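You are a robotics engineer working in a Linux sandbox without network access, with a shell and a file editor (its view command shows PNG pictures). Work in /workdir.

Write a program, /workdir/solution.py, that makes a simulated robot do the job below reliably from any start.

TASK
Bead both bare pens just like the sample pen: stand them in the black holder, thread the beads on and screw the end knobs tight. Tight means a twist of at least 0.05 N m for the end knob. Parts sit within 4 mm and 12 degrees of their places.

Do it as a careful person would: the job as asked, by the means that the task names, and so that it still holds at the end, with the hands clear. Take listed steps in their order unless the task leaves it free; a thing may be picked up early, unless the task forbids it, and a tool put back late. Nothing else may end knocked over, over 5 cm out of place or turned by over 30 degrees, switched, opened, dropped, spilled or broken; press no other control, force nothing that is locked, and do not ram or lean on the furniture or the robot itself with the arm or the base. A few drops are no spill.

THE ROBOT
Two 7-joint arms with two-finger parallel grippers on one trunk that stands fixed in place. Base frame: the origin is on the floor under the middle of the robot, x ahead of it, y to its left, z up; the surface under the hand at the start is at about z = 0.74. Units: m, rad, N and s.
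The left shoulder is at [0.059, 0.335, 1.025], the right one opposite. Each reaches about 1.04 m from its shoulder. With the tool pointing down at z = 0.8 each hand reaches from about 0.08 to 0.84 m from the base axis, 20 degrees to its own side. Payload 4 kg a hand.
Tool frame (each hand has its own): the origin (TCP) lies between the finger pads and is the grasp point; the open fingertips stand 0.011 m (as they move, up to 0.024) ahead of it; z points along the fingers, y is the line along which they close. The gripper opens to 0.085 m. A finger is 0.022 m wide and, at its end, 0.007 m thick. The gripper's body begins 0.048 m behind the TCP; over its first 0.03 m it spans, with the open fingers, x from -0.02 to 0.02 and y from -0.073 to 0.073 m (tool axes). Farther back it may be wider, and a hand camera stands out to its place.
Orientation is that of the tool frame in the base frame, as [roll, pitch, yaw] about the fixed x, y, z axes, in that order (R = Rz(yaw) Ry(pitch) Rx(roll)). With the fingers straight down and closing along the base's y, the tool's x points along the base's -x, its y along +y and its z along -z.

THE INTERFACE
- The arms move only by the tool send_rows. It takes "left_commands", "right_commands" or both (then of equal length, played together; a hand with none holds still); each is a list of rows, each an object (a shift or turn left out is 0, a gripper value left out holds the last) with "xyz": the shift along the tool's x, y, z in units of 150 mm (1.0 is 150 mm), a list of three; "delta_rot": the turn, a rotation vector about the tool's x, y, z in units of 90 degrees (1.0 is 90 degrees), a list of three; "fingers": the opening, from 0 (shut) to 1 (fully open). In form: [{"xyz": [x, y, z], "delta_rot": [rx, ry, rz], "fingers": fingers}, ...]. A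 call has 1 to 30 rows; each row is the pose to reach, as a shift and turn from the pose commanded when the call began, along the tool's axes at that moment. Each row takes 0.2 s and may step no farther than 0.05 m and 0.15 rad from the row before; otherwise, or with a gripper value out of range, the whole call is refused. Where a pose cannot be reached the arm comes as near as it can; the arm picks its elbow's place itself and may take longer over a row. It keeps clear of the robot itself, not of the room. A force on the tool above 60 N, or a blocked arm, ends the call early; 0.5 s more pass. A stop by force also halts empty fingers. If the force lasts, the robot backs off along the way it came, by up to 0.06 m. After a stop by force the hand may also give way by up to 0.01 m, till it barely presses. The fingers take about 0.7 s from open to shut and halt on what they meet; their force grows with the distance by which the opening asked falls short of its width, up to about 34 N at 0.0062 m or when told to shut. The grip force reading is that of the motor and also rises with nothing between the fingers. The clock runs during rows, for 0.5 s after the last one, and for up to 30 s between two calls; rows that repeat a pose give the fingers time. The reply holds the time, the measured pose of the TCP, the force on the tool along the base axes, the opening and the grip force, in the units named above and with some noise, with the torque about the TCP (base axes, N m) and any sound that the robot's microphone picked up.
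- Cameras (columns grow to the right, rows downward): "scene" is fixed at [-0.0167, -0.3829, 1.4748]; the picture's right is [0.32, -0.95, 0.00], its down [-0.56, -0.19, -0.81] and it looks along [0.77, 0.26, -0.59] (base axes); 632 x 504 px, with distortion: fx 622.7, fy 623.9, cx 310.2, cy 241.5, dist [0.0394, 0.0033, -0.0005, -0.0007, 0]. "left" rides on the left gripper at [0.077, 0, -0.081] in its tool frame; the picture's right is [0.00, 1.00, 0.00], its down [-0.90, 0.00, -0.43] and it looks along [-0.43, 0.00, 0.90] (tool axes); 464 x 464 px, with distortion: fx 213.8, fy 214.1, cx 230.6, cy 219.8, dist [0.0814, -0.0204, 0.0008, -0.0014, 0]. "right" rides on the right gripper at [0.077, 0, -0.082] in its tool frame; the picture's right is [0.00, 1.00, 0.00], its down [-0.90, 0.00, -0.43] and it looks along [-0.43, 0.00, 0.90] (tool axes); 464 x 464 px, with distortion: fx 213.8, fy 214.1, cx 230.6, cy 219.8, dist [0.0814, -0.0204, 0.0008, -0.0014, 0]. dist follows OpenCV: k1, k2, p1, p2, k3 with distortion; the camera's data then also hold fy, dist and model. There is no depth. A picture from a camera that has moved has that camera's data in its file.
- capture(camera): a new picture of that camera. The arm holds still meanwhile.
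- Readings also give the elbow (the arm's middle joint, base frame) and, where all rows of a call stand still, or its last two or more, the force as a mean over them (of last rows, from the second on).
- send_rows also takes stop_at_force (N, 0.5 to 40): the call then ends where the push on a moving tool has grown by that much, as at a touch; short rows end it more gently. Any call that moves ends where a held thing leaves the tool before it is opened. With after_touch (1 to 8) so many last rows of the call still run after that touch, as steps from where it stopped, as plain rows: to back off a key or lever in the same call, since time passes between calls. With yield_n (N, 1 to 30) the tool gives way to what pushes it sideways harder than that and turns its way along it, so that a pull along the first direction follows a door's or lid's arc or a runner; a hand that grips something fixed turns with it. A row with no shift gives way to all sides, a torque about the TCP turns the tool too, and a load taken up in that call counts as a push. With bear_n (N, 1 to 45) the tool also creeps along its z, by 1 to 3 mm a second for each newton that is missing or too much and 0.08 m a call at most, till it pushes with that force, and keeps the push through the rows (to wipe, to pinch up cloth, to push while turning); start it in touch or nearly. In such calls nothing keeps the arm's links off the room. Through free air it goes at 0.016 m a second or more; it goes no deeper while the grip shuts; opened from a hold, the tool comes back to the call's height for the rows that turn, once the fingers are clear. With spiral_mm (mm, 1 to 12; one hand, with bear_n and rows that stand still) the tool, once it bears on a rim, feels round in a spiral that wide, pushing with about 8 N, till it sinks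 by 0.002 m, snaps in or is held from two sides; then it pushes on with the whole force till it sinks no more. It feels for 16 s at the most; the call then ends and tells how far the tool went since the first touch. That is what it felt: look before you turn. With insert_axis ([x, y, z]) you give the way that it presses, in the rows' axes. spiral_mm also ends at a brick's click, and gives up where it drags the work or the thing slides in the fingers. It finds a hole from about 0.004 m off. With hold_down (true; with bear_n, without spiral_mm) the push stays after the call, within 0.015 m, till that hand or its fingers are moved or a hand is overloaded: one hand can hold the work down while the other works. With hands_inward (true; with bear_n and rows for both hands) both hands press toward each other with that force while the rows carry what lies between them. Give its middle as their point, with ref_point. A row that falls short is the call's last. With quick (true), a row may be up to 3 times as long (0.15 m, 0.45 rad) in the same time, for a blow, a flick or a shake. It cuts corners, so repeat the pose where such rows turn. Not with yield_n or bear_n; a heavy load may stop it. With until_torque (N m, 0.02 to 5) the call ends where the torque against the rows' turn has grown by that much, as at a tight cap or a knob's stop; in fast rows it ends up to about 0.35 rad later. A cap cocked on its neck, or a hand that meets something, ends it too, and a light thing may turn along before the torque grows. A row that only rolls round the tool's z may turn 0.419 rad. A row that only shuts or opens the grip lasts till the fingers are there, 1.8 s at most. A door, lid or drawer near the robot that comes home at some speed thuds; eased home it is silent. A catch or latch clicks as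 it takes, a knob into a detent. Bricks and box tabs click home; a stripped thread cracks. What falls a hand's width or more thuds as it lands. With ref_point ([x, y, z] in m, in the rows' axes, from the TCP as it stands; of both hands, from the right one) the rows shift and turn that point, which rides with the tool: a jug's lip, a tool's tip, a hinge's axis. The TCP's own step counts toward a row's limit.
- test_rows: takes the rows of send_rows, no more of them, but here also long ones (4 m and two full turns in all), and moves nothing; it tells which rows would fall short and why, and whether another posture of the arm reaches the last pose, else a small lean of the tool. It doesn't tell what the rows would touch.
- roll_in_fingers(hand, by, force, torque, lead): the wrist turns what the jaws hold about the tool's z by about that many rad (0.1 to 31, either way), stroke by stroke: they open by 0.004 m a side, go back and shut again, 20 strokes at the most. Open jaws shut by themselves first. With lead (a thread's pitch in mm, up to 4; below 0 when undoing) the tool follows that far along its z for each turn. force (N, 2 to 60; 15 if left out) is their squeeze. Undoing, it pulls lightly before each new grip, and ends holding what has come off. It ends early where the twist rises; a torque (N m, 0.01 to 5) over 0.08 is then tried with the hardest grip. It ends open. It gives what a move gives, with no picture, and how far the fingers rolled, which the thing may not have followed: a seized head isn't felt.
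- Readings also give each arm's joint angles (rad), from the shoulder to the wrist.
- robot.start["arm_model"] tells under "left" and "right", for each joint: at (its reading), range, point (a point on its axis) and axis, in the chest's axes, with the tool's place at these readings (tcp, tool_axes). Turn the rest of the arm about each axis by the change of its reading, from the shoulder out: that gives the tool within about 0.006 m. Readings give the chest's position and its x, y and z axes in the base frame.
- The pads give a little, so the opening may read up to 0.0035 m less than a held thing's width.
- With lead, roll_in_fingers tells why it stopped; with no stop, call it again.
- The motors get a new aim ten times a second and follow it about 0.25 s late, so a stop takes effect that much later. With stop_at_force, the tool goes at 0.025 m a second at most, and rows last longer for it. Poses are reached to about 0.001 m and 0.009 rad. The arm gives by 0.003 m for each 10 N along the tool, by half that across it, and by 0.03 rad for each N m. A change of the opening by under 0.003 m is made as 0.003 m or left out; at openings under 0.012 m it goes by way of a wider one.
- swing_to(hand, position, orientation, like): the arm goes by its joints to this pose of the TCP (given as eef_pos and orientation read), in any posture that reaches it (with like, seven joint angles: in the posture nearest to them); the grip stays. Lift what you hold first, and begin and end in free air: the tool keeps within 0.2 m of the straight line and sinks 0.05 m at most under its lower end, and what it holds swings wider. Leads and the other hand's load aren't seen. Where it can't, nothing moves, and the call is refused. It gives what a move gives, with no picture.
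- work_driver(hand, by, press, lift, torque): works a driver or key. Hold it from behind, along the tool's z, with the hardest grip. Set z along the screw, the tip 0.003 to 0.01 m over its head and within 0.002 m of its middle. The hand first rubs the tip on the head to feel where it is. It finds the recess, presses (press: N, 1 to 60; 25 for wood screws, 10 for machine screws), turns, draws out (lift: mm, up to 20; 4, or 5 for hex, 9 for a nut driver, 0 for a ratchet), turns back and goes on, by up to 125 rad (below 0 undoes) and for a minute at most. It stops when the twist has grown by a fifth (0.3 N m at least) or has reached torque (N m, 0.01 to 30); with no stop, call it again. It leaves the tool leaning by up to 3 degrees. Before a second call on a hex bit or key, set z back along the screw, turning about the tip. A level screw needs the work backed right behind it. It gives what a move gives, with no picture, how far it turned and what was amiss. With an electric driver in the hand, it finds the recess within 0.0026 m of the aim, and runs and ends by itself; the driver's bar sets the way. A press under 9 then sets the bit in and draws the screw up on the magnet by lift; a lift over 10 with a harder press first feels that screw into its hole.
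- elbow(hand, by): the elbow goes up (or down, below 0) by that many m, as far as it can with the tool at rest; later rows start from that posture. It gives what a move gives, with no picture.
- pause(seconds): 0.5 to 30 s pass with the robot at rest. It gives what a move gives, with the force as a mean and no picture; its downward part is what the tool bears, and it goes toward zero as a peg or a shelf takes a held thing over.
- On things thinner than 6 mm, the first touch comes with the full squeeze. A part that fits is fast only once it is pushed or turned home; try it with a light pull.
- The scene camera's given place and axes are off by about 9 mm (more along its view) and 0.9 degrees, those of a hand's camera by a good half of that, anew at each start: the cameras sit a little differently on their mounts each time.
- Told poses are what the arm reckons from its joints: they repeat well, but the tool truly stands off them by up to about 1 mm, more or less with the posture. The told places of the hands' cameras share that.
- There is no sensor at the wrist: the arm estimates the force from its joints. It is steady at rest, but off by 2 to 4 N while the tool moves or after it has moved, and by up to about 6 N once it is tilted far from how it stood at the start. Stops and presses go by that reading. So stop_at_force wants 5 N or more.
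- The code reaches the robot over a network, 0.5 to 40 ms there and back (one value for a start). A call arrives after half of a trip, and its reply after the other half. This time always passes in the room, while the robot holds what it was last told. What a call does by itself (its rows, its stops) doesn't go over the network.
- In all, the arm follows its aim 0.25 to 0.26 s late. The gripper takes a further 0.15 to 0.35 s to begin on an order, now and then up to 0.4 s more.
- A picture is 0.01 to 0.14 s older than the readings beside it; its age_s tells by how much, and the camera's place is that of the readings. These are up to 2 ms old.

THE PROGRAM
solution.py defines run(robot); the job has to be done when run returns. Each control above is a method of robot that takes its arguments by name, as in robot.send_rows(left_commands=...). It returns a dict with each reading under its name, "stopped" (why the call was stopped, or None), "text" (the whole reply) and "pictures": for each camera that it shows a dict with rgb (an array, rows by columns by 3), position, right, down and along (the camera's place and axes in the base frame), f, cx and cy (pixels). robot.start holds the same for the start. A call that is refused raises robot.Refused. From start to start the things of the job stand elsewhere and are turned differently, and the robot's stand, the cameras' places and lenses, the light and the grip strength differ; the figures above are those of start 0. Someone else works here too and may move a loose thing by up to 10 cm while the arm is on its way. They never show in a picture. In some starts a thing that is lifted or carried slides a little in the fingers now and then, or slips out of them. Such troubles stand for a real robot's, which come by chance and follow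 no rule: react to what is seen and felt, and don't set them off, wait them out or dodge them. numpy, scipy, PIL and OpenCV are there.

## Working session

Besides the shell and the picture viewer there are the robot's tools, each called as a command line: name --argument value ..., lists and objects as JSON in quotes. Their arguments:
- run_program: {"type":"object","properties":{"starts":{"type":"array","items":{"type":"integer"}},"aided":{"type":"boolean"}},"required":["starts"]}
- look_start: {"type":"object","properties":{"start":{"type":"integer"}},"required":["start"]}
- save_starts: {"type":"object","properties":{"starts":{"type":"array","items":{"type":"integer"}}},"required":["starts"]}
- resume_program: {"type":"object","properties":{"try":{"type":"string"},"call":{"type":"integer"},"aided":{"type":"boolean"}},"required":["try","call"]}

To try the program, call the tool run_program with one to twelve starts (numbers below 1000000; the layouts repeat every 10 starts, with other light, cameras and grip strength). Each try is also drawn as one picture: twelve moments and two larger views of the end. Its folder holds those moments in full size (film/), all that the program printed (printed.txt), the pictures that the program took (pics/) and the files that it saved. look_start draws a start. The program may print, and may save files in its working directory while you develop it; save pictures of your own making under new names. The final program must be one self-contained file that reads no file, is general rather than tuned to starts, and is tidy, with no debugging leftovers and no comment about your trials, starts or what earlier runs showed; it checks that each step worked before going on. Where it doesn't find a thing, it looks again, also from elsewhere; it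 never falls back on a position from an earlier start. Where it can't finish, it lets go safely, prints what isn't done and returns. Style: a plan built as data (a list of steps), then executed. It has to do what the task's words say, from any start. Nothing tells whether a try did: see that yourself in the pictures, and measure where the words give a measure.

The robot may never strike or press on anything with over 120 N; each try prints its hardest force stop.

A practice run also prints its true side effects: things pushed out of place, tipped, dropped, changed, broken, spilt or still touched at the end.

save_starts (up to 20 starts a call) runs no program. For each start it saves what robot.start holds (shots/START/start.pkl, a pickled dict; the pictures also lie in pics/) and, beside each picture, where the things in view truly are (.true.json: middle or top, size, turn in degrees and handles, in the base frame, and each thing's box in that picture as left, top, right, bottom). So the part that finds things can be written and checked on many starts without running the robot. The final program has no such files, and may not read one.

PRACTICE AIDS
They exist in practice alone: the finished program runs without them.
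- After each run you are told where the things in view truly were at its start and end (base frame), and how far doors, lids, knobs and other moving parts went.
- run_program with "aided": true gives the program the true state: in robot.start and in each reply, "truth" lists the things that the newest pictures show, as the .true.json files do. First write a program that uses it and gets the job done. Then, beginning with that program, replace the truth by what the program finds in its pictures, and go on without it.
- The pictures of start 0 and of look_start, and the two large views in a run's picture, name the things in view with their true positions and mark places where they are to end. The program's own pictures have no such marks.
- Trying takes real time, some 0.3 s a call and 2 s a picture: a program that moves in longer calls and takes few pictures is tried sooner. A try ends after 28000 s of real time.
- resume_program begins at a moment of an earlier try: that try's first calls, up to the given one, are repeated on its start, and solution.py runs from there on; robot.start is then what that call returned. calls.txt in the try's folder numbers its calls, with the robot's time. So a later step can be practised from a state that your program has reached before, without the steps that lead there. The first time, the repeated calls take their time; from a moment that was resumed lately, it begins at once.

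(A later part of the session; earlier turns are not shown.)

```bash
cd /workdir && cat src/d_arm.py src/f_plan.py src/z_dev.py
```

```text
# ---------------------------------------------------------------- moving the arms

ROW_SHIFT, ROW_TURN = 0.04, 0.125
TRAVEL_MARGIN, ELBOW_MARGIN = 0.018, 0.06


def raised(pose, height):
    return pose[0] + height * UP, pose[1]


def placed(points, pose):
    """Points given in tool axes, in the base frame."""
    return np.asarray(points) @ pose[1].T + pose[0]


def pose_with(point, place, axes):
    """The pose that has this point of the tool at that place."""
    return place - axes @ point, axes


def line(start, goal, step=ROW_SHIFT, pivot=np.zeros(3)):
    """Poses after start up to goal, along which the pivot goes straight."""
    a, b, swing = placed(pivot, start), placed(pivot, goal), rotvec(start[1].T @ goal[1])
    count = int(max(length(b - a) / step, length(goal[0] - start[0]) / ROW_SHIFT, length(swing) / ROW_TURN)) + 1
    return [pose_with(pivot, a + t * (b - a), start[1] @ rotation(t * swing)) for t in np.arange(1, count + 1) / count]


class Link:
    """The robot and its newest readings."""

    def __init__(self, robot):
        self.robot, self.readings = robot, dict(robot.start)

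    def call(self, control, **arguments):
        try:
            reply = getattr(self.robot, control)(**arguments)
        except self.robot.Refused as refusal:
            raise Trouble(f"{control} was refused: {refusal}")
        self.readings.update(reply)
        return reply


class Arm:
    def __init__(self, link, name, side):
        self.link, self.name, self.side = link, name, side
        self.mount, self.white = np.zeros(6), np.zeros(2)
        self.load, self.put_back = np.zeros((0, 3)), None
        self.wall, self.lag = 0.45, np.zeros(3)

    def reading(self, name):
        return np.array(self.link.readings[f"{self.name}_{name}"])

    @property
    def pose(self):
        return self.reading("eef_pos"), Rotation.from_euler("xyz", self.reading("orientation")).as_matrix()

    @property
    def width(self):
        return float(self.reading("width"))

    @property
    def joints(self):
        return np.degrees(self.reading("joint angles"))

    def view(self, picture):
        return View(picture, self.pose, self.width, self.mount, self.white)

    def look(self):
        return self.view(self.link.call("capture", camera=self.name)["pictures"][self.name])

    def beyond_wall(self, pose):
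        return placed(hand_solids(FULL_OPENING).reshape(-1, 3), pose)[:, 1].max() + 0.01 - self.wall

    def strain(self, *poses):
        strain = max(posture(*pose, self.side, self.wall - ELBOW_MARGIN)[0] for pose in poses)
        return strain if strain < 2.5 and max(map(self.beyond_wall, poses)) < 0 else np.inf

    def rows_clear_of_wall(self, poses):
        """How many of these poses the arm can go through at once; the elbow is raised where it nears the wall."""
        if self.side < 0:
            return len(poses)
        for raise_first in (False, True):
            if raise_first:
                self.link.call("elbow", hand=self.name, by=0.3)
            spare = self.wall - ELBOW_MARGIN - follow(self.joints, [self.pose] + poses, self.side)[0]
            count = int(np.argmax(np.r_[spare, -1] < 0))
            if count:
                return min(count, 8 + int(np.argmax(np.r_[spare[8:], -1] < 0.04)))
        count = int(np.argmax(np.r_[spare, -1] < -0.02))
        if not count:
            raise OutOfReach(f"the {self.name} elbow would meet the wall")
        return min(count, 3)

    def send(self, poses, widths=None, **options):
        """Plays poses, with an opening for each or for all; tells whether a force ended it."""
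        widths = widths if isinstance(widths, list) else [widths] * len(poses)
        position, axes = self.pose[0] + self.lag, self.pose[1]
        self.lag, short = np.zeros(3), length(poses[-1][0] - position) < 0.03
        while poses:
            count, rows = self.rows_clear_of_wall(poses[:30]), []
            for pose, width in zip(poses[:count], widths):
                rows.append({"xyz": list((pose[0] - position) @ axes / 0.15),
                             "delta_rot": list(rotvec(axes.T @ pose[1]) / (np.pi / 2))})
                if width is not None:
                    rows[-1]["fingers"] = min(width / FULL_OPENING, 1.0)
            stopped = self.link.call("send_rows", **{f"{self.name}_commands": rows}, **options)["stopped"]
            if stopped and options and "force" in stopped:
                return True
            if stopped:
                raise Trouble(f"the {self.name} arm stopped: {stopped}")
            (position, axes), poses, widths = pose, poses[count:], widths[count:]
        if short:  # Most of what a short move misses by is play in the joints, which the next move should not chase.
            self.lag = 0.6 * (position - self.pose[0])
        return False

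    def grip(self, width):
        self.send([(self.pose[0] + self.lag, self.pose[1])], width)
        return self.width

    def release(self, width):
        self.load, self.put_back = np.zeros((0, 3)), None
        self.grip(width)

    def move(self, goal, step=ROW_SHIFT, pivot=np.zeros(3), rest=0):
        self.send(line(self.pose, goal, step, pivot) + [goal] * rest)

    def feel(self, goal, step=5 * MM, force=7):
        """Goes straight toward goal till it touches something; tells whether it did."""
        return self.send(line(self.pose, goal, step), stop_at_force=force) or length(self.pose[0] - goal[0]) > 2.5 * MM

    def settle(self, goal, pivot, tolerance=0.6 * MM):
        for _ in range(2):
            if length(placed(pivot, self.pose) - placed(pivot, goal)) < tolerance:
                break
            self.move(goal, rest=1)

    def joint_way(self, postures, goal):
        """Poses from here to goal as the joints would go through these postures, but never under the straight line."""
        start = self.pose
        marks = np.r_[0, np.cumsum(np.abs(np.diff(postures, axis=0)).sum(1) + 1e-6)]
        shares = np.linspace(0, 1, int(marks[-1] / 4) + 3)
        joints = np.stack([np.interp(shares * marks[-1], marks, angles) for angles in np.transpose(postures)], 1)
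        model = [linkage(q, self.side)[1] for q in joints]
        shift, swing = start[0] - model[0][0], rotvec(model[0][1].T @ start[1])
        way = [start]
        for t, (position, axes) in zip(shares, model):
            pose = position + (1 - t) * shift, axes @ rotation((1 - t) * swing)
            pose[0][2] = max(pose[0][2], start[0][2] + t * (goal[0][2] - start[0][2]))
            if length(pose[0] - way[-1][0]) > 0.7 * ROW_SHIFT or length(rotvec(way[-1][1].T @ pose[1])) > 0.7 * ROW_TURN:
                way.append(pose)
        return way + [goal]

    def ways_to(self, goal):
        """Ways to goal: straight, by the joints, and by the joints with the wrist kept bent while the forearm rolls."""
        yield [self.pose] + line(self.pose, goal)
        first, last = self.joints, posture(*goal, self.side, self.wall - ELBOW_MARGIN)[1]
        if last is not None:
            yield self.joint_way([first, last], goal)
            for bend in (55, -55):
                yield self.joint_way([first] + [np.r_[q[:5], bend, q[6]] for q in (first, last)] + [last], goal)

    def over_obstacles(self, way, obstacles, skin):
        """The way kept off the wall and lifted over the obstacles: the poses that rise straight up, and the rest."""
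        way = way[:1] + [(pose[0] - [0, max(self.beyond_wall(pose), 0) * min(index / 3, 1), 0], pose[1])
                         for index, pose in enumerate(way[1:-1], 1)] + way[-1:]
        heights = []
        for pose in way:
            sideways, upward = gaps(placed(skin, pose), obstacles)
            heights.append(pose[0][2] + max(0, TRAVEL_MARGIN - upward[sideways < TRAVEL_MARGIN].min()))
        lifted = np.array([h > pose[0][2] for h, pose in zip(heights, way)])
        heights = np.maximum(heights, ndimage.maximum_filter1d(heights * lifted, 3))
        heights = np.minimum(np.maximum.accumulate(heights), np.maximum.accumulate(heights[::-1])[::-1])
        high = [(at_height(position, z), axes) for (position, axes), z in zip(way, heights)]
        rise = line(way[0], high[0], 0.025) + [high[0]] if high[0][0][2] > way[0][0][2] + MM else []
        cruise = [pose for a, b in zip(high, high[1:]) for pose in line(a, b)]
        descent = [high[-1]] * 2 + line(high[-1], way[-1], 0.025) if high[-1][0][2] > way[-1][0][2] + MM else []
        return rise, cruise + descent + [way[-1]] * 2

    def route(self, goal, obstacles, width=None):
        """The effort and the two legs of the way to goal that leaves the arm most at ease."""
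        widths = {round(self.width, 3), round(width or self.width, 3)}
        skin = np.vstack([cloud[::3] for w in widths for cloud in hand_points(w)] + [self.load])
        best = (np.inf, None)
        for way in self.ways_to(goal):
            rise, rest = self.over_obstacles(way, obstacles, skin)
            elbow, strain = follow(self.joints, [self.pose] + rise + rest, self.side)
            cramped = max(elbow.max() - self.wall + ELBOW_MARGIN, 0) / 0.025
            effort = strain[-1] + strain.max() / 2 + cramped
            best = min(best, (effort + len(rest) / 40, (rise, rest)), key=lambda option: option[0])
            if effort < 0.55:
                break
        return best

    def travel(self, goal, obstacles, width=None):
        """Goes to goal over the obstacles, leaving and arriving straight up and down where it is tight."""
        _, (rise, rest) = self.route(goal, obstacles, width)
        self.send(rise + rest, [None] * len(rise) + [width] * len(rest))
        if length(self.pose[0] - goal[0]) > 5 * MM or length(rotvec(self.pose[1].T @ goal[1])) > 0.05:
            raise OutOfReach(f"the {self.name} arm fell short of its goal")


# ---------------------------------------------------------------- the plan

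TRIES = 8


@dataclass(frozen=True)
class Step:
    """An action of the job, and a check that it has worked; an action without one checks itself."""
    title: str
    action: tuple
    check: tuple = None


def make_plan():
    pens, places = range(2), range(len(BEADS + SPACERS))
    return ([Step("find the board and the parts", (Job.get_bearings,)),
             Step("read the sample pen", (Job.read_sample,)),
             Step("see that the holder stands firm", (Job.steady_holder,))]
            + [Step(f"stand pen {n + 1} in the holder", (Job.stand_pen, n), (Job.pen_stands, n)) for n in pens]
            + [Step(f"thread part {place + 1} onto pen {n + 1}", (Job.thread, n, place), (Job.carries, n, place + 1))
               for n in pens for place in places]
            + [step for n in pens for step in (
                Step(f"put the end knob on pen {n + 1}", (Job.put_on_knob, n), (Job.carries, n, len(places) + 1)),
                Step(f"screw the end knob of pen {n + 1} tight", (Job.screw_tight, n), (Job.is_tight, n)))]
            + [Step("look both pens over", (Job.inspect,))])


def carry_out(job, step):
    """Does a step, and again after a trouble; tells whether it is done."""
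    def call(method, *arguments):
        return method(job, *arguments)

    for attempt in range(TRIES):
        try:
            if attempt:
                job.recover()
                if step.check and call(*step.check):
                    return True
            call(*step.action)
            if step.check is None or call(*step.check):
                return True
            print(f"{step.title}: the check shows that it has not worked")
        except Trouble as trouble:
            print(f"{step.title}: {trouble}")
            note("TROUBLE", trouble, traceback.format_exc())
    return False


def run(robot):
    job, plan = Job(robot), make_plan()
    for index, step in enumerate(plan):
        note("STEP", step.title)
        if not carry_out(job, step):
            try:
                job.abandon()
            except Trouble as trouble:
                print(f"The hands could not be cleared: {trouble}")
            print("Not done:", "; ".join(rest.title for rest in plan[index:]))
            return
    print("Both pens stand in the holder, beaded like the sample, with their end knobs tight.")

# ================= development only =================
import pickle, sys, time, traceback
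np.set_printoptions(precision=2, suppress=True, linewidth=200)
_N, _L, _J, _C = [], [], [], []
def note(*a):
    t = _J[0].link.readings["clock"] if _J else 0
    if a[0] == "TROUBLE": a = a[:2] + ("/".join(l.split(" in ")[-1] for l in a[2].split("\n") if l.startswith("  File")),)
    _N.append(f"{t:6.1f} #{len(_L)} " + " ".join(f"{x:.3g}" if isinstance(x, float) else str(x) for x in a))
_init, _look = Job.__init__, Arm.look
def _init2(self, robot):
    _init(self, robot); _J.append(self)
Job.__init__ = _init2
def _look2(self):
    v = _look(self); j = _J[0]; f = sys._getframe(1); names = []
    while f and f.f_code.co_name != "carry_out":
        if not f.f_code.co_name.startswith("<"): names.append(f.f_code.co_name)
        f = f.f_back
    r = self.link.readings; pic = {k: x for k, x in r["pictures"][self.name].items() if k != "rgb"}
    _L.append(dict(pic, cam=self.name, tag="/".join(names[::-1]), png=cv2.imencode(".png", r["pictures"][self.name]["rgb"])[1],
                   state={k: x for k, x in r.items() if k not in ("pictures", "text", "arm_model")}, mount=self.mount, white=self.white,
                   board=None if j.board is None else (j.board.origin, j.board.yaw), sockets=None if j.sockets is None else j.sockets.copy(),
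                   stacks=[[k.name for k in p.stack] for p in j.pens], leans=[p.lean for p in j.pens],
                   parts=[(p.kind.name, p.centre) for p in j.parts]))
    v.index = len(_L) - 1
    if self.put_back is not None and r.get("truth"):
        p, ax = self.pose; t = min(r["truth"], key=lambda t: length(np.array(t["centre"]) - p))
        _L[-1]["held"] = (t["name"], (np.array(t["centre"]) - p) @ ax / MM, t["tilt"])
    return v
Arm.look = _look2
_stock = Job.take_stock
def _stock2(self, views):
    _stock(self, views)
    note("stock", [(p.kind.name[:6], round(float(p.score), 2), *np.round(p.centre, 3).tolist()) for p in self.parts], len(self.lying_pens), None if self.sockets is None else np.round(self.sockets, 3).tolist())
Job.take_stock = _stock2
_call = Link.call
def _call2(self, control, **k):
    r = _call(self, control, **k)
    _C.append((control, k, {a: x for a, x in r.items() if a not in ("pictures", "arm_model", "truth")}))
    if "heard" in r["text"]: note("HEARD", [l for l in r["text"].split("\n") if "heard" in l])
    if r["stopped"] and "as much as was asked" not in r["stopped"]: note("STOPPED", r["stopped"])
    return r
Link.call = _call2
_run = run
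def run(robot):
    t0 = time.time()
    try: _run(robot)
    except Exception: note(traceback.format_exc()); print(traceback.format_exc()[-300:])
    open("notes.txt", "w").write("\n".join(_N) + "\n"); pickle.dump(_L, open("log.pkl", "wb")); pickle.dump((_J[0].link.robot.start, _C), open("calls.pkl", "wb"))
    print("real", round(time.time() - t0))
```

```bash
cd /workdir && sed -n 1,470p src/e_job.py
```

```text
# ---------------------------------------------------------------- the job

WORK_TILT = 39  # At this tilt a hand's camera stands straight over what the fingertips hold.
HOVER = 0.035
BARREL_HOLD, BARREL_APPROACH, HANDS_APART = 0.059, 0.04, 45
LOOSE_KNOB = 5.5 * MM  # How far a knob's middle stands over the rod's end before it is screwed on.
FEWEST_TURNS, MOST_TURNS = 5.5, 11
PARKED = (0.50, 0.40, 1.01)
# Camera places for the left hand (x, y, height over the board, azimuth, tilt); the right mirrors them.
CALIBRATION = [(-0.07, 0.17, 0.29, -130, 0), (-0.06, 0.22, 0.24, -70, 15)]
SURVEY = [(-0.12, 0.33, 0.20, 0, 5), (-0.12, 0.19, 0.20, 0, 5), (-0.12, 0.05, 0.20, 0, 5), (-0.11, 0.14, 0.21, 0, 35),
          (-0.01, 0.04, 0.21, -15, 30), (-0.03, 0.15, 0.23, 25, 15), (0.0, 0.32, 0.20, 0, 25)]
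WIDER_SURVEY = [(0.10, 0.06, 0.25, -15, 40), (0.10, 0.22, 0.25, 0, 40), (0.09, 0.38, 0.21, 0, 35),
                (-0.02, 0.44, 0.20, 0, 20), (-0.13, 0.44, 0.20, 0, 5), (-0.10, 0.58, 0.20, 15, 10),
                (0.06, 0.58, 0.20, 15, 30), (0.20, 0.42, 0.20, 0, 50), (0.20, 0.25, 0.24, 0, 55), (0.20, 0.06, 0.24, -15, 55)]
SPARE_PLACES = [(x, s * y) for s in (1, -1) for x in (-0.0665, -0.0095) for y in (0.1545, 0.2035)] + [(-0.0665, -0.025)]


@dataclass
class Pen:
    """A pen that is to stand in one socket of the holder, and what it carries."""
    standing: bool = False
    tight: bool = False
    turned: float = 0
    stack: list = field(default_factory=list)
    lean: np.ndarray = field(default_factory=lambda: np.zeros(3))


@dataclass(eq=False)
class Grasp:
    arm: Arm
    axes: np.ndarray
    point: np.ndarray
    opening: float

    def at(self, place, axes=None):
        return pose_with(self.point, place, self.axes if axes is None else axes)


def grip_point(tilt, depth):
    """The point between the pads that lies this far over their lowest corner."""
    s, c = np.sin(np.radians(tilt)), np.cos(np.radians(tilt))
    x = -np.clip(tilt / 20, -1, 1) * max(PAD_HALF - depth / (abs(s) + c), 0)
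    return np.array([x, 0, fingertip(0.02) - (depth - PAD_HALF * abs(s) - x * s) / c])


def cheapest(options, further_cost):
    """Of (cost, option) pairs, the one whose cost is least once the further cost is added."""
    best = (np.inf, None)
    for cost, option in sorted(options, key=lambda pair: pair[0]):
        if cost >= best[0]:
            break
        best = min(best, (cost + further_cost(option), option), key=lambda pair: pair[0])
    return best


def is_upright(kind, axis):
    return axis[2] > (0.85 if kind in SPACERS else 0.96)


def degrees_between(a, b):
    return float(np.degrees(np.arccos(np.clip(np.dot(unit(a), unit(b)), -1, 1))))


def azimuth_of(axes):
    return bearing(axes[:, 1]) + 90


class Job:
    def __init__(self, robot):
        self.link = Link(robot)
        self.arms = [Arm(self.link, "left", 1), Arm(self.link, "right", -1)]
        self.board = self.sockets = None
        self.order, self.parts, self.lying_pens = [], [], []
        self.pens = [Pen(), Pen()]
        self.false_alarms, self.bad_grasps, self.misses = [], [], 0
        self.stale = self.holder_drawn = False
        self.holder_lost = self.holder_rough = True

    # ------------------------------------------------------------ what is known of the room

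    def floors(self):
        return ([post((0, 0), 9, TABLE_Z), self.board.prism(BOARD, BOARD_Z)]
                + [self.board.prism(plate, PLATE_Z) for plate in DARK_PLATES])

    def things(self, without=()):
        """Everything that stands on the floors, as upright prisms."""
        board, sample = self.board, self.board.to_base([*SAMPLE, 0])
        prisms = [board.prism(cradle, CRADLE_Z) for cradle in CRADLES] + [board.prism(SIGN, SIGN_Z)]
        prisms += [post(sample, 0.014, SIGN_Z), post(sample, 0.011, SAMPLE_COLLAR_Z + 0.085)]
        for peg in peg_tops(board):
            prisms += [post(peg, PEG_RADIUS, PEG_Z), post(peg, 2 * MM, PIN_Z)]
        for part in self.parts:
            if not any(part is other for other in without):
                prisms.append(post(part.centre, part.kind.radius, part.centre[2] + part.kind.height / 2))
        for pen in self.lying_pens:
            if not any(pen is other for other in without):
                frame = Frame(pen.tip, bearing(pen.axis))
                prisms += [frame.prism((0, PEN_COLLAR, -PEN_RADIUS, PEN_RADIUS), pen.point(0.045)[2] + PEN_RADIUS),
                           frame.prism((PEN_COLLAR, PEN_LENGTH, -2 * MM, 2 * MM), pen.point(0.115)[2] + 3 * MM)]
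        if self.sockets is not None:
            frame = Frame(self.sockets.mean(0), bearing(self.sockets[1] - self.sockets[0]))
            outline = (-HOLDER_HALF[0], HOLDER_HALF[0], -HOLDER_HALF[1], HOLDER_HALF[1])
            prisms.append(frame.prism(outline, self.sockets[:, 2].max() - SOCKET_HEIGHT + HOLDER_PLATE))
            for n, (socket, pen) in enumerate(zip(self.sockets, self.pens)):
                if not any(other == ("socket", n) for other in without if isinstance(other, tuple)):
                    prisms.append(post(socket, SOCKET_RADIUS, socket[2]))
                if pen.standing and not any(pen is other for other in without):
                    prisms += [post(socket, 0.011, self.stack_top(n)[2] + 4 * MM),
                               post(socket, 0.1 if self.holder_lost else 5 * MM, self.rod_tip(n)[2])]
        return prisms

    def on_pen(self, n, distance):
        """The point of a standing pen's axis at this distance from its writing tip."""
        share = (distance - SOCKET_DEPTH / 2) / (PEN_LENGTH - SOCKET_DEPTH / 2)
        return self.sockets[n] + (distance - SOCKET_DEPTH) * UP + share * self.pens[n].lean

    def rod_tip(self, n):
        return self.on_pen(n, PEN_LENGTH)

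    def stack_length(self, n):
        return PEN_COLLAR + sum(kind.height for kind in self.pens[n].stack)

    def stack_top(self, n):
        return self.on_pen(n, self.stack_length(n))

    def crowding(self, pose, width, wanted, without=(), floor=TABLE_Z):
        """A cost that grows as the hand has less room than wanted, and is endless where it would touch."""
        floors = self.floors()
        things = self.things(without) + [prism for prism in floors if prism[-1] > floor + MM]
        pads, body = (placed(cloud, pose) for cloud in hand_points(round(width, 3)))
        room = min(clearance(pads, things), clearance(body, things + floors) - 4 * MM)
        if min(room, clearance(pads, floors)) < 0.6 * MM:
            return np.inf
        return 3 * max(1 - room / wanted, 0) ** 2

    # ------------------------------------------------------------ getting about and looking

    def other(self, arm):
        return self.arms[arm is self.arms[0]]

    def go(self, arm, pose, width=None):
        self.park(self.other(arm))
        arm.travel(pose, self.floors() + self.things(), width)

    def park(self, arm):
        place = np.array(PARKED) * [1, arm.side, 1] + [0, self.board.origin[1], 0]
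        if length(arm.pose[0] - place) > 0.02:
            arm.travel((place, attitude(0, 15)), self.floors() + self.things())

    def nearer_arm(self, point):
        return self.arms[int(point[1] < 0)]

    def look_from_one_of(self, arm, options, room):
        """A view from the best of these (cost, pose) options, or None where the hand gets to none."""
        obstacles = self.floors() + self.things()

        def further_cost(pose):
            cost = arm.strain(pose)
            cost += 0 if cost == np.inf else 2.5 * self.crowding(pose, FULL_OPENING, room)
            return cost if cost == np.inf else cost / 2 + arm.route(pose, obstacles, FULL_OPENING)[0]

        _, pose = cheapest(options, further_cost)
        try:
            if pose is not None:
                self.go(arm, pose, FULL_OPENING)
                return arm.look()
        except OutOfReach:
            return None

    def tour(self, arm, stations):
        views = []
        for x, y, height, azimuth, tilt in stations:
            camera = self.board.to_base([x, y * arm.side, BOARD_Z + height])
            options = [(abs(lean) / 20 + rise / 0.03, pose_with(CAMERA, camera + rise * UP, attitude(azimuth * arm.side, tilt + lean)))
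                       for lean in (0, -5, 5, -10, 10, -20, 20) for rise in (0, 0.03, 0.07, 0.11)]
            views.append(self.look_from_one_of(arm, options, 0.025))
        self.park(arm)
        return [view for view in views if view is not None]

    def look_from(self, arm, target, offset):
        """A view of target with the camera at that offset from it, or None where the hand cannot go."""
        options, now = [], arm.pose[1]
        for azimuth, tilt, farther in itertools.product(range(-120, 121, 15), range(-20, 81, 10), (1, 1.25, 1.6)):
            axes = attitude(azimuth, tilt)
            x, y, z = -offset @ axes
            down, aside = np.degrees(np.arctan2([-x, y], [z, np.hypot(x, z)]))
            if -8 < down < 30 and abs(aside) < 28:
                cost = length(rotvec(now.T @ axes)) / 4 + 4 * (farther - 1) + (abs(aside) + abs(down - 20)) / 80
                options.append((cost, pose_with(CAMERA, target + farther * offset, axes)))
        return self.look_from_one_of(arm, options, 0.015)

    def look_round(self, target, sides, distance, fewest=2, arm=None):
        """Views of target from several sides, each an (azimuth from the arm's side, elevation); by the other hand if need be."""
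        arm, views = arm or self.nearer_arm(target), []
        for arm in (arm, self.other(arm)):
            toward_arm = bearing(SHOULDER * [1, arm.side, 1] - target)
            views += filter(None, (self.look_from(arm, target, distance * slanting(toward_arm + a, e)) for a, e in sides))
            if len(views) >= fewest:
                return views
        raise OutOfReach("there is no room to look from")

    def look_past_load(self, arm, view, targets, count, without=()):
        """Slanting views of targets by shifting the hand, without turning it; view shows where the hand hides things."""
        position, axes = view.pose
        things, options = self.things(), []
        for azimuth, elevation in itertools.product(range(0, 360, 20), (60, 50, 38)):
            for distance in (0.113, 0.14, 0.18, 0.22, 0.26, 0.3):
                camera = targets[0] + distance * slanting(azimuth, elevation)
                pose = pose_with(CAMERA, camera, axes)
                around = np.vstack([view.ring(target, 0.013, UP, 8)[0] for target in targets]) + position - pose[0]
                if (view.sees(around).all() and clearance(placed(arm.load, pose), things + self.floors()) > 15 * MM
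                        and clearance(np.linspace(camera, targets[-1], 20)[:-4], self.things(without)) > 4 * MM):
                    cost = distance / 0.05 + abs(elevation - 50) / 40 + self.crowding(pose, arm.width, 0.015)
                    cost += arm.strain(pose) if cost < np.inf else 0
                    if cost < np.inf:
                        options.append((cost, azimuth, pose))
                        break

        def spread(chosen):
            normals = heading(np.array([azimuth for _, azimuth, _ in chosen], float))[:, :2]
            least_gap = min((abs(wrapped(a[1] - b[1])) for a, b in itertools.combinations(chosen, 2)), default=180)
            return sum(cost for cost, _, _ in chosen) + 2 / (np.linalg.eigvalsh(normals.T @ normals)[0] + 0.01) + 30 / (least_gap + 1)

        options = {azimuth: (cost, azimuth, pose) for cost, azimuth, pose in sorted(options, key=lambda option: -option[0])}
        if len(options) < count:
            raise Trouble("there is no room to look from")
        chosen = min(itertools.combinations(options.values(), count), key=spread)
        views = []
        for _, _, pose in sorted(chosen, key=lambda option: (option[1] - azimuth_of(axes)) % 360):
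            self.go(arm, pose)
            views.append(arm.look())
        return views

    # ------------------------------------------------------------ taking stock

    def get_bearings(self):
        """Finds the board, calibrates both cameras on it and takes stock."""
        first = [arm.look() for arm in self.arms]
        self.board, fit = find_board(first)
        for x, y in ((0.55, 0.2), (0.65, 0.25)):
            if fit > 0.45:
                break
            for arm in self.arms:
                arm.travel((np.array([x, y * arm.side, 1.02]), attitude(0, 20)), [post((0, 0), 9, TABLE_Z)], FULL_OPENING)
            first = [arm.look() for arm in self.arms]
            self.board, fit = find_board(first)
        if fit <= 0.45:
            self.board = None
            raise Trouble("the board is not in view")
        for arm in self.arms:
            arm.wall = self.board.origin[1] + WALL_ROOM
        views = [[view] + self.tour(arm, CALIBRATION + SURVEY) for arm, view in zip(self.arms, first)]
        self.board, mounts = calibrate(views, self.board)
        for arm, mount, group in zip(self.arms, mounts, views):
            arm.mount, arm.white = mount, arm.white + white_balance(group, self.board)
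            for view in group:
                view.white = arm.white
        self.take_stock(views[0][1:] + views[1][1:])

    def survey(self, wider=False):
        self.take_stock([view for arm in self.arms for view in self.tour(arm, SURVEY + WIDER_SURVEY * wider)])

    def take_stock(self, views):
        sockets = find_sockets(views, self.board)
        if sockets is not None and (self.holder_lost or length(sockets.mean(0) - self.sockets.mean(0)) > 8 * MM):
            self.note_sockets(sockets)
            self.holder_rough = True
        self.lying_pens = find_lying_pens(views, self.board)
        used = [kind for pen in self.pens for kind in pen.stack]
        wanted = {kind: len(self.pens) - used.count(kind) for kind in (PURPLE, TEAL, GOLD, SILVER, PEARL, KNOB)}
        self.parts = sort_parts(views, self.board, wanted, self.false_alarms, self.sockets, self.lying_pens)
        self.stale = False

    def note_sockets(self, sockets):
        """Takes over newly measured sockets, keeping which is which."""
        if self.sockets is not None and np.dot(sockets[1] - sockets[0], self.sockets[1] - self.sockets[0]) < 0:
            sockets = sockets[::-1].copy()
        overhang = self.board.to_local(sockets.mean(0))
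        if inside(overhang, BOARD) or not inside(overhang, BOARD, 0.075):
            sockets[:, 2] = (BOARD_Z if inside(overhang, BOARD) else TABLE_Z) + SOCKET_HEIGHT
        self.sockets, self.holder_lost = sockets, False

    def read_sample(self):
        collar = self.board.to_base([*SAMPLE, SAMPLE_COLLAR_Z])
        self.order = read_order(self.look_round(collar + 0.032 * UP, [(-20, 35), (15, 35)], 0.16, arm=self.arms[1]), collar)
        print("The sample reads, from the collar up:", ", ".join(kind.name for kind in self.order))

    def examine_holder(self):
        if self.holder_lost:
            self.survey(wider=True)
        if self.holder_lost:
            raise Trouble("the holder is not in view")
        middle = self.sockets.mean(0)
        views = self.look_round(middle, [(-60, 60), (0, 65), (60, 60)], 0.19)
        sockets = find_sockets(views, self.board)
        if sockets is None:
            self.lose_holder()
        self.note_sockets(sockets)
        self.holder_rough = False

    def lose_holder(self):
        self.stale = self.holder_lost = self.holder_rough = True
        raise Trouble("the holder is no longer where it was")

    # ------------------------------------------------------------ the holder and the pens

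    def overhang(self):
        """How the holder should shift so that neither socket stands beyond the board's edge."""
        local = self.board.to_local(self.sockets)
        if not inside(local.mean(0), BOARD, 0.03):
            return np.zeros(3)
        low, high = np.array(BOARD[0::2]) + 8 * MM, np.array(BOARD[1::2]) - 8 * MM
        shift = np.maximum(low - local[:, :2].min(0), 0) + np.minimum(high - local[:, :2].max(0), 0)
        return turn("z", self.board.yaw) @ np.r_[shift, 0]

    def steady_holder(self):
        """A holder that hangs over the board's edge would rock: it is drawn a little way onto the board."""
        self.examine_holder()
        shift = self.overhang()
        if length(shift) < 6 * MM or self.holder_drawn:
            return
        shift *= min(1, 0.038 / length(shift))
        n = int(np.argmax(self.sockets @ shift))
        along = unit(self.sockets[1 - n] - self.sockets[n])
        levelling = rotation(np.cross(along, unit(along * [1, 1, 0])))
        place = self.sockets[n] - 0.012 * UP
        goal = at_height(place + shift, BOARD_Z + SOCKET_HEIGHT - 0.012)
        options = [(abs(wrapped(azimuth - bearing(along))) / 60, Grasp(arm, attitude(azimuth, 45), np.array([0, 0, 0.012]), 0.04))
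                   for arm in self.arms for azimuth in range(-90, 91, 10)]
        _, grasp = cheapest(options, lambda g: sum(
            g.arm.strain(g.at(p)) + self.crowding(g.at(p), g.opening, 8 * MM, [("socket", n)]) for p in (place, goal)))
        if grasp is None:
            raise Trouble("the holder cannot be grasped")
        arm = grasp.arm
        self.approach(grasp, place)
        self.close_in(grasp, place, 2 * SOCKET_RADIUS)
        self.holder_drawn = True
        high = max(place[2], goal[2]) + 2 * MM
        axes = levelling @ grasp.axes
        arm.move(grasp.at(at_height(place, high), axes), 3 * MM, grasp.point)
        arm.feel(grasp.at(at_height(goal, high), axes), force=15)
        arm.feel(grasp.at(at_height(placed(grasp.point, arm.pose), goal[2]), axes), 2 * MM)
        self.let_go(arm, grasp.opening)
        self.sockets = self.sockets + shift
        self.examine_holder()

    def approach(self, grasp, place, height=HOVER):
        try:
            self.go(grasp.arm, raised(grasp.at(place), height), grasp.opening)
        except Trouble:
            self.bad_grasps.append((place, grasp))
            raise

    def close_in(self, grasp, place, size):
        """Sinks from the hover onto a thing of this size and shuts the fingers on it."""
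        arm, pose = grasp.arm, grasp.at(place)
        self.bad_grasps.append((place, grasp))
        arm.move(raised(pose, 0.02))
        arm.settle(raised(pose, 0.02), grasp.point, 0.5 * MM)
        if arm.feel(pose) and arm.pose[0][2] > pose[0][2] + 1.5 * MM:
            self.stale = True
            raise Trouble("a finger met something on its way down")
        arm.settle(pose, grasp.point, 0.7 * MM)
        if not size - 3.5 * MM < arm.grip(0) < size + 1.5 * MM:
            self.stale = True
            width = arm.width
            arm.grip(grasp.opening)
            raise Trouble(f"the fingers shut to {width / MM:.1f} mm on what should be {size / MM:.1f} mm")
        self.bad_grasps.pop()

    def let_go(self, arm, opening, rise=HOVER):
        arm.release(opening)
        arm.move(raised(arm.pose, rise), 0.015)

    def check_hold(self, arm, size):
        if arm.width < size - 3.5 * MM:
            self.stale, arm.put_back = True, None
            raise Trouble("the thing has slipped out of the fingers")

    def wariness(self, place, grasp):
        """A cost for a grasp that is like one that has failed there."""
        return sum(2 * (other.arm is grasp.arm) * np.exp(-(length(rotvec(other.axes.T @ grasp.axes)) / 0.4) ** 2)
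                   for spot, other in self.bad_grasps if length(spot - place) < 0.01)

    def level_pen(self, pen):
        """A measured pen that lies on its cradles or flat on a floor gets the exact height of those."""
        middle = pen.point(0.045)
        z = min((CRADLE_Z - 2 * MM, ground(self.board, middle) + PEN_RADIUS), key=lambda z: abs(middle[2] - z))
        if abs(middle[2] - z) > (8 if z > PIN_Z else 4.5) * MM or abs(pen.axis[2]) > 0.1:
            return pen
        axis = unit(pen.axis * [1, 1, 0])
        return PenPose(at_height(middle, z) - 0.045 * axis, axis)

    def plan_pen(self, pen, n):
        """A grasp for a lying pen, how far from its tip, and the tool's axes that stand it in socket n."""
        upright = lru_cache(None)(lambda arm, tilt, distance, point: cheapest(
            [(arm.strain(pose_with(point, self.sockets[n] + distance * UP, axes)), axes)
             for axes in (attitude(azimuth, tilt) for azimuth in range(-180, 180, 15))],
            lambda axes: self.crowding(pose_with(point, self.sockets[n] + (distance - 0.034) * UP, axes), 0.028, 0.012, [("socket", n), pen])))
        pitch = np.degrees(np.arcsin(pen.axis[2]))
        options = []
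        for arm, way, tilt, distance, depth in itertools.product(
                self.arms, (1, -1), range(-40, 61, 10), (0.053, 0.06, 0.068), (0.014, 0.005)):
            standing = tilt + way * (90 - pitch)
            place = pen.point(distance)
            point = grip_point(tilt, min(depth, place[2] - ground(self.board, place) - 1.5 * MM))
            grasp = Grasp(arm, attitude(bearing(way * pen.axis), tilt), point, 0.026 if depth > 0.01 else 0.019)
            if -50 <= standing <= 95:
                cost = abs(tilt + 30) / 60 + (distance - 0.053) / 0.02 + (0.014 - depth) / 0.004
                cost += arm.strain(grasp.at(place), raised(grasp.at(place), 0.05))
                options.append((cost + self.wariness(place, grasp), (grasp, distance, standing)))

        def further_cost(option):
            grasp, distance, standing = option
            place = pen.point(distance)
            cost = self.crowding(grasp.at(place), grasp.opening, 4 * MM, [pen], ground(self.board, place))
            return cost if cost == np.inf else cost + upright(grasp.arm, standing, distance, tuple(grasp.point))[0]

        _, option = cheapest(options, further_cost)
        if option is None:
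            raise Trouble("the pen cannot be grasped where it lies")
        grasp, distance, standing = option
        return grasp, distance, upright(grasp.arm, standing, distance, tuple(grasp.point))[1]

    def pick_pen(self, n):
        """Takes a lying pen; gives its grasp, how it lies in the tool's axes, and the axes that stand it up."""
        if not self.lying_pens:
            self.survey(wider=True)
        if not self.lying_pens:
            raise Trouble("no bare pen is in view")
        pen = self.lying_pens[0] = self.level_pen(self.lying_pens[0])
        grasp, distance, axes = self.plan_pen(pen, n)
        arm = grasp.arm
        self.approach(grasp, pen.point(distance), 0.045)
        seen, fit = refit_lying_pen([arm.look()], pen, in_height=False)
        aside = (seen.point(distance) - pen.point(distance)) @ grasp.axes[:, 1]
        note("pen hover", arm.name, fit, (seen.point(distance) - pen.point(distance)) / MM, degrees_between(seen.axis, pen.axis))
        if fit < 0.6 or degrees_between(seen.axis, pen.axis) > 5 or length(seen.tip - pen.tip) > 12 * MM:
            self.stale = True
            raise Trouble("the pen is no longer where it was")
        pen.tip = pen.tip + aside * grasp.axes[:, 1]
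        self.close_in(grasp, pen.point(distance), 2 * PEN_RADIUS)
        self.lying_pens.pop(0)
        self.stale, picked = True, arm.pose
        held = PenPose((pen.tip - picked[0]) @ picked[1], pen.axis @ picked[1])
        arm.load = held.point(np.linspace(0, PEN_LENGTH, 16))
        arm.put_back = lambda: self.set_down(arm, picked, 2 * PEN_RADIUS)
        arm.move(raised(picked, 0.03), 0.01)
        return grasp, held, axes

    def sight_socket(self, arm, n):
        """Sees the empty socket n past the held pen and corrects the holder's place."""
        views = self.look_past_load(arm, arm.look(), [self.sockets[n]], 1, [("socket", n)])
        mouth, fit = climb(lambda c: socket_fit(views, c), self.sockets[n], 6 * MM, MM)
        note("socket", fit, (mouth - self.sockets[n]) / MM)
        if fit < 0.1:
            self.lose_holder()
        self.sockets[n] = mouth

    def pen_in_hand(self, arm, held):
        """How the pen is now seen to lie in the tool's axes."""
        self.check_hold(arm, 2 * PEN_RADIUS)
        view = arm.look()
        position, axes = view.pose
        seen, fit = refit_held_pen(view, PenPose(placed(held.tip, view.pose), axes @ held.axis))
        note("pen held", fit, ((seen.tip - position) @ axes - held.tip) / MM, degrees_between(seen.axis @ axes, held.axis))
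        return PenPose((seen.tip - position) @ axes, unit(seen.axis @ axes * [1, 0, 1])) if fit > 1.2 else held
```

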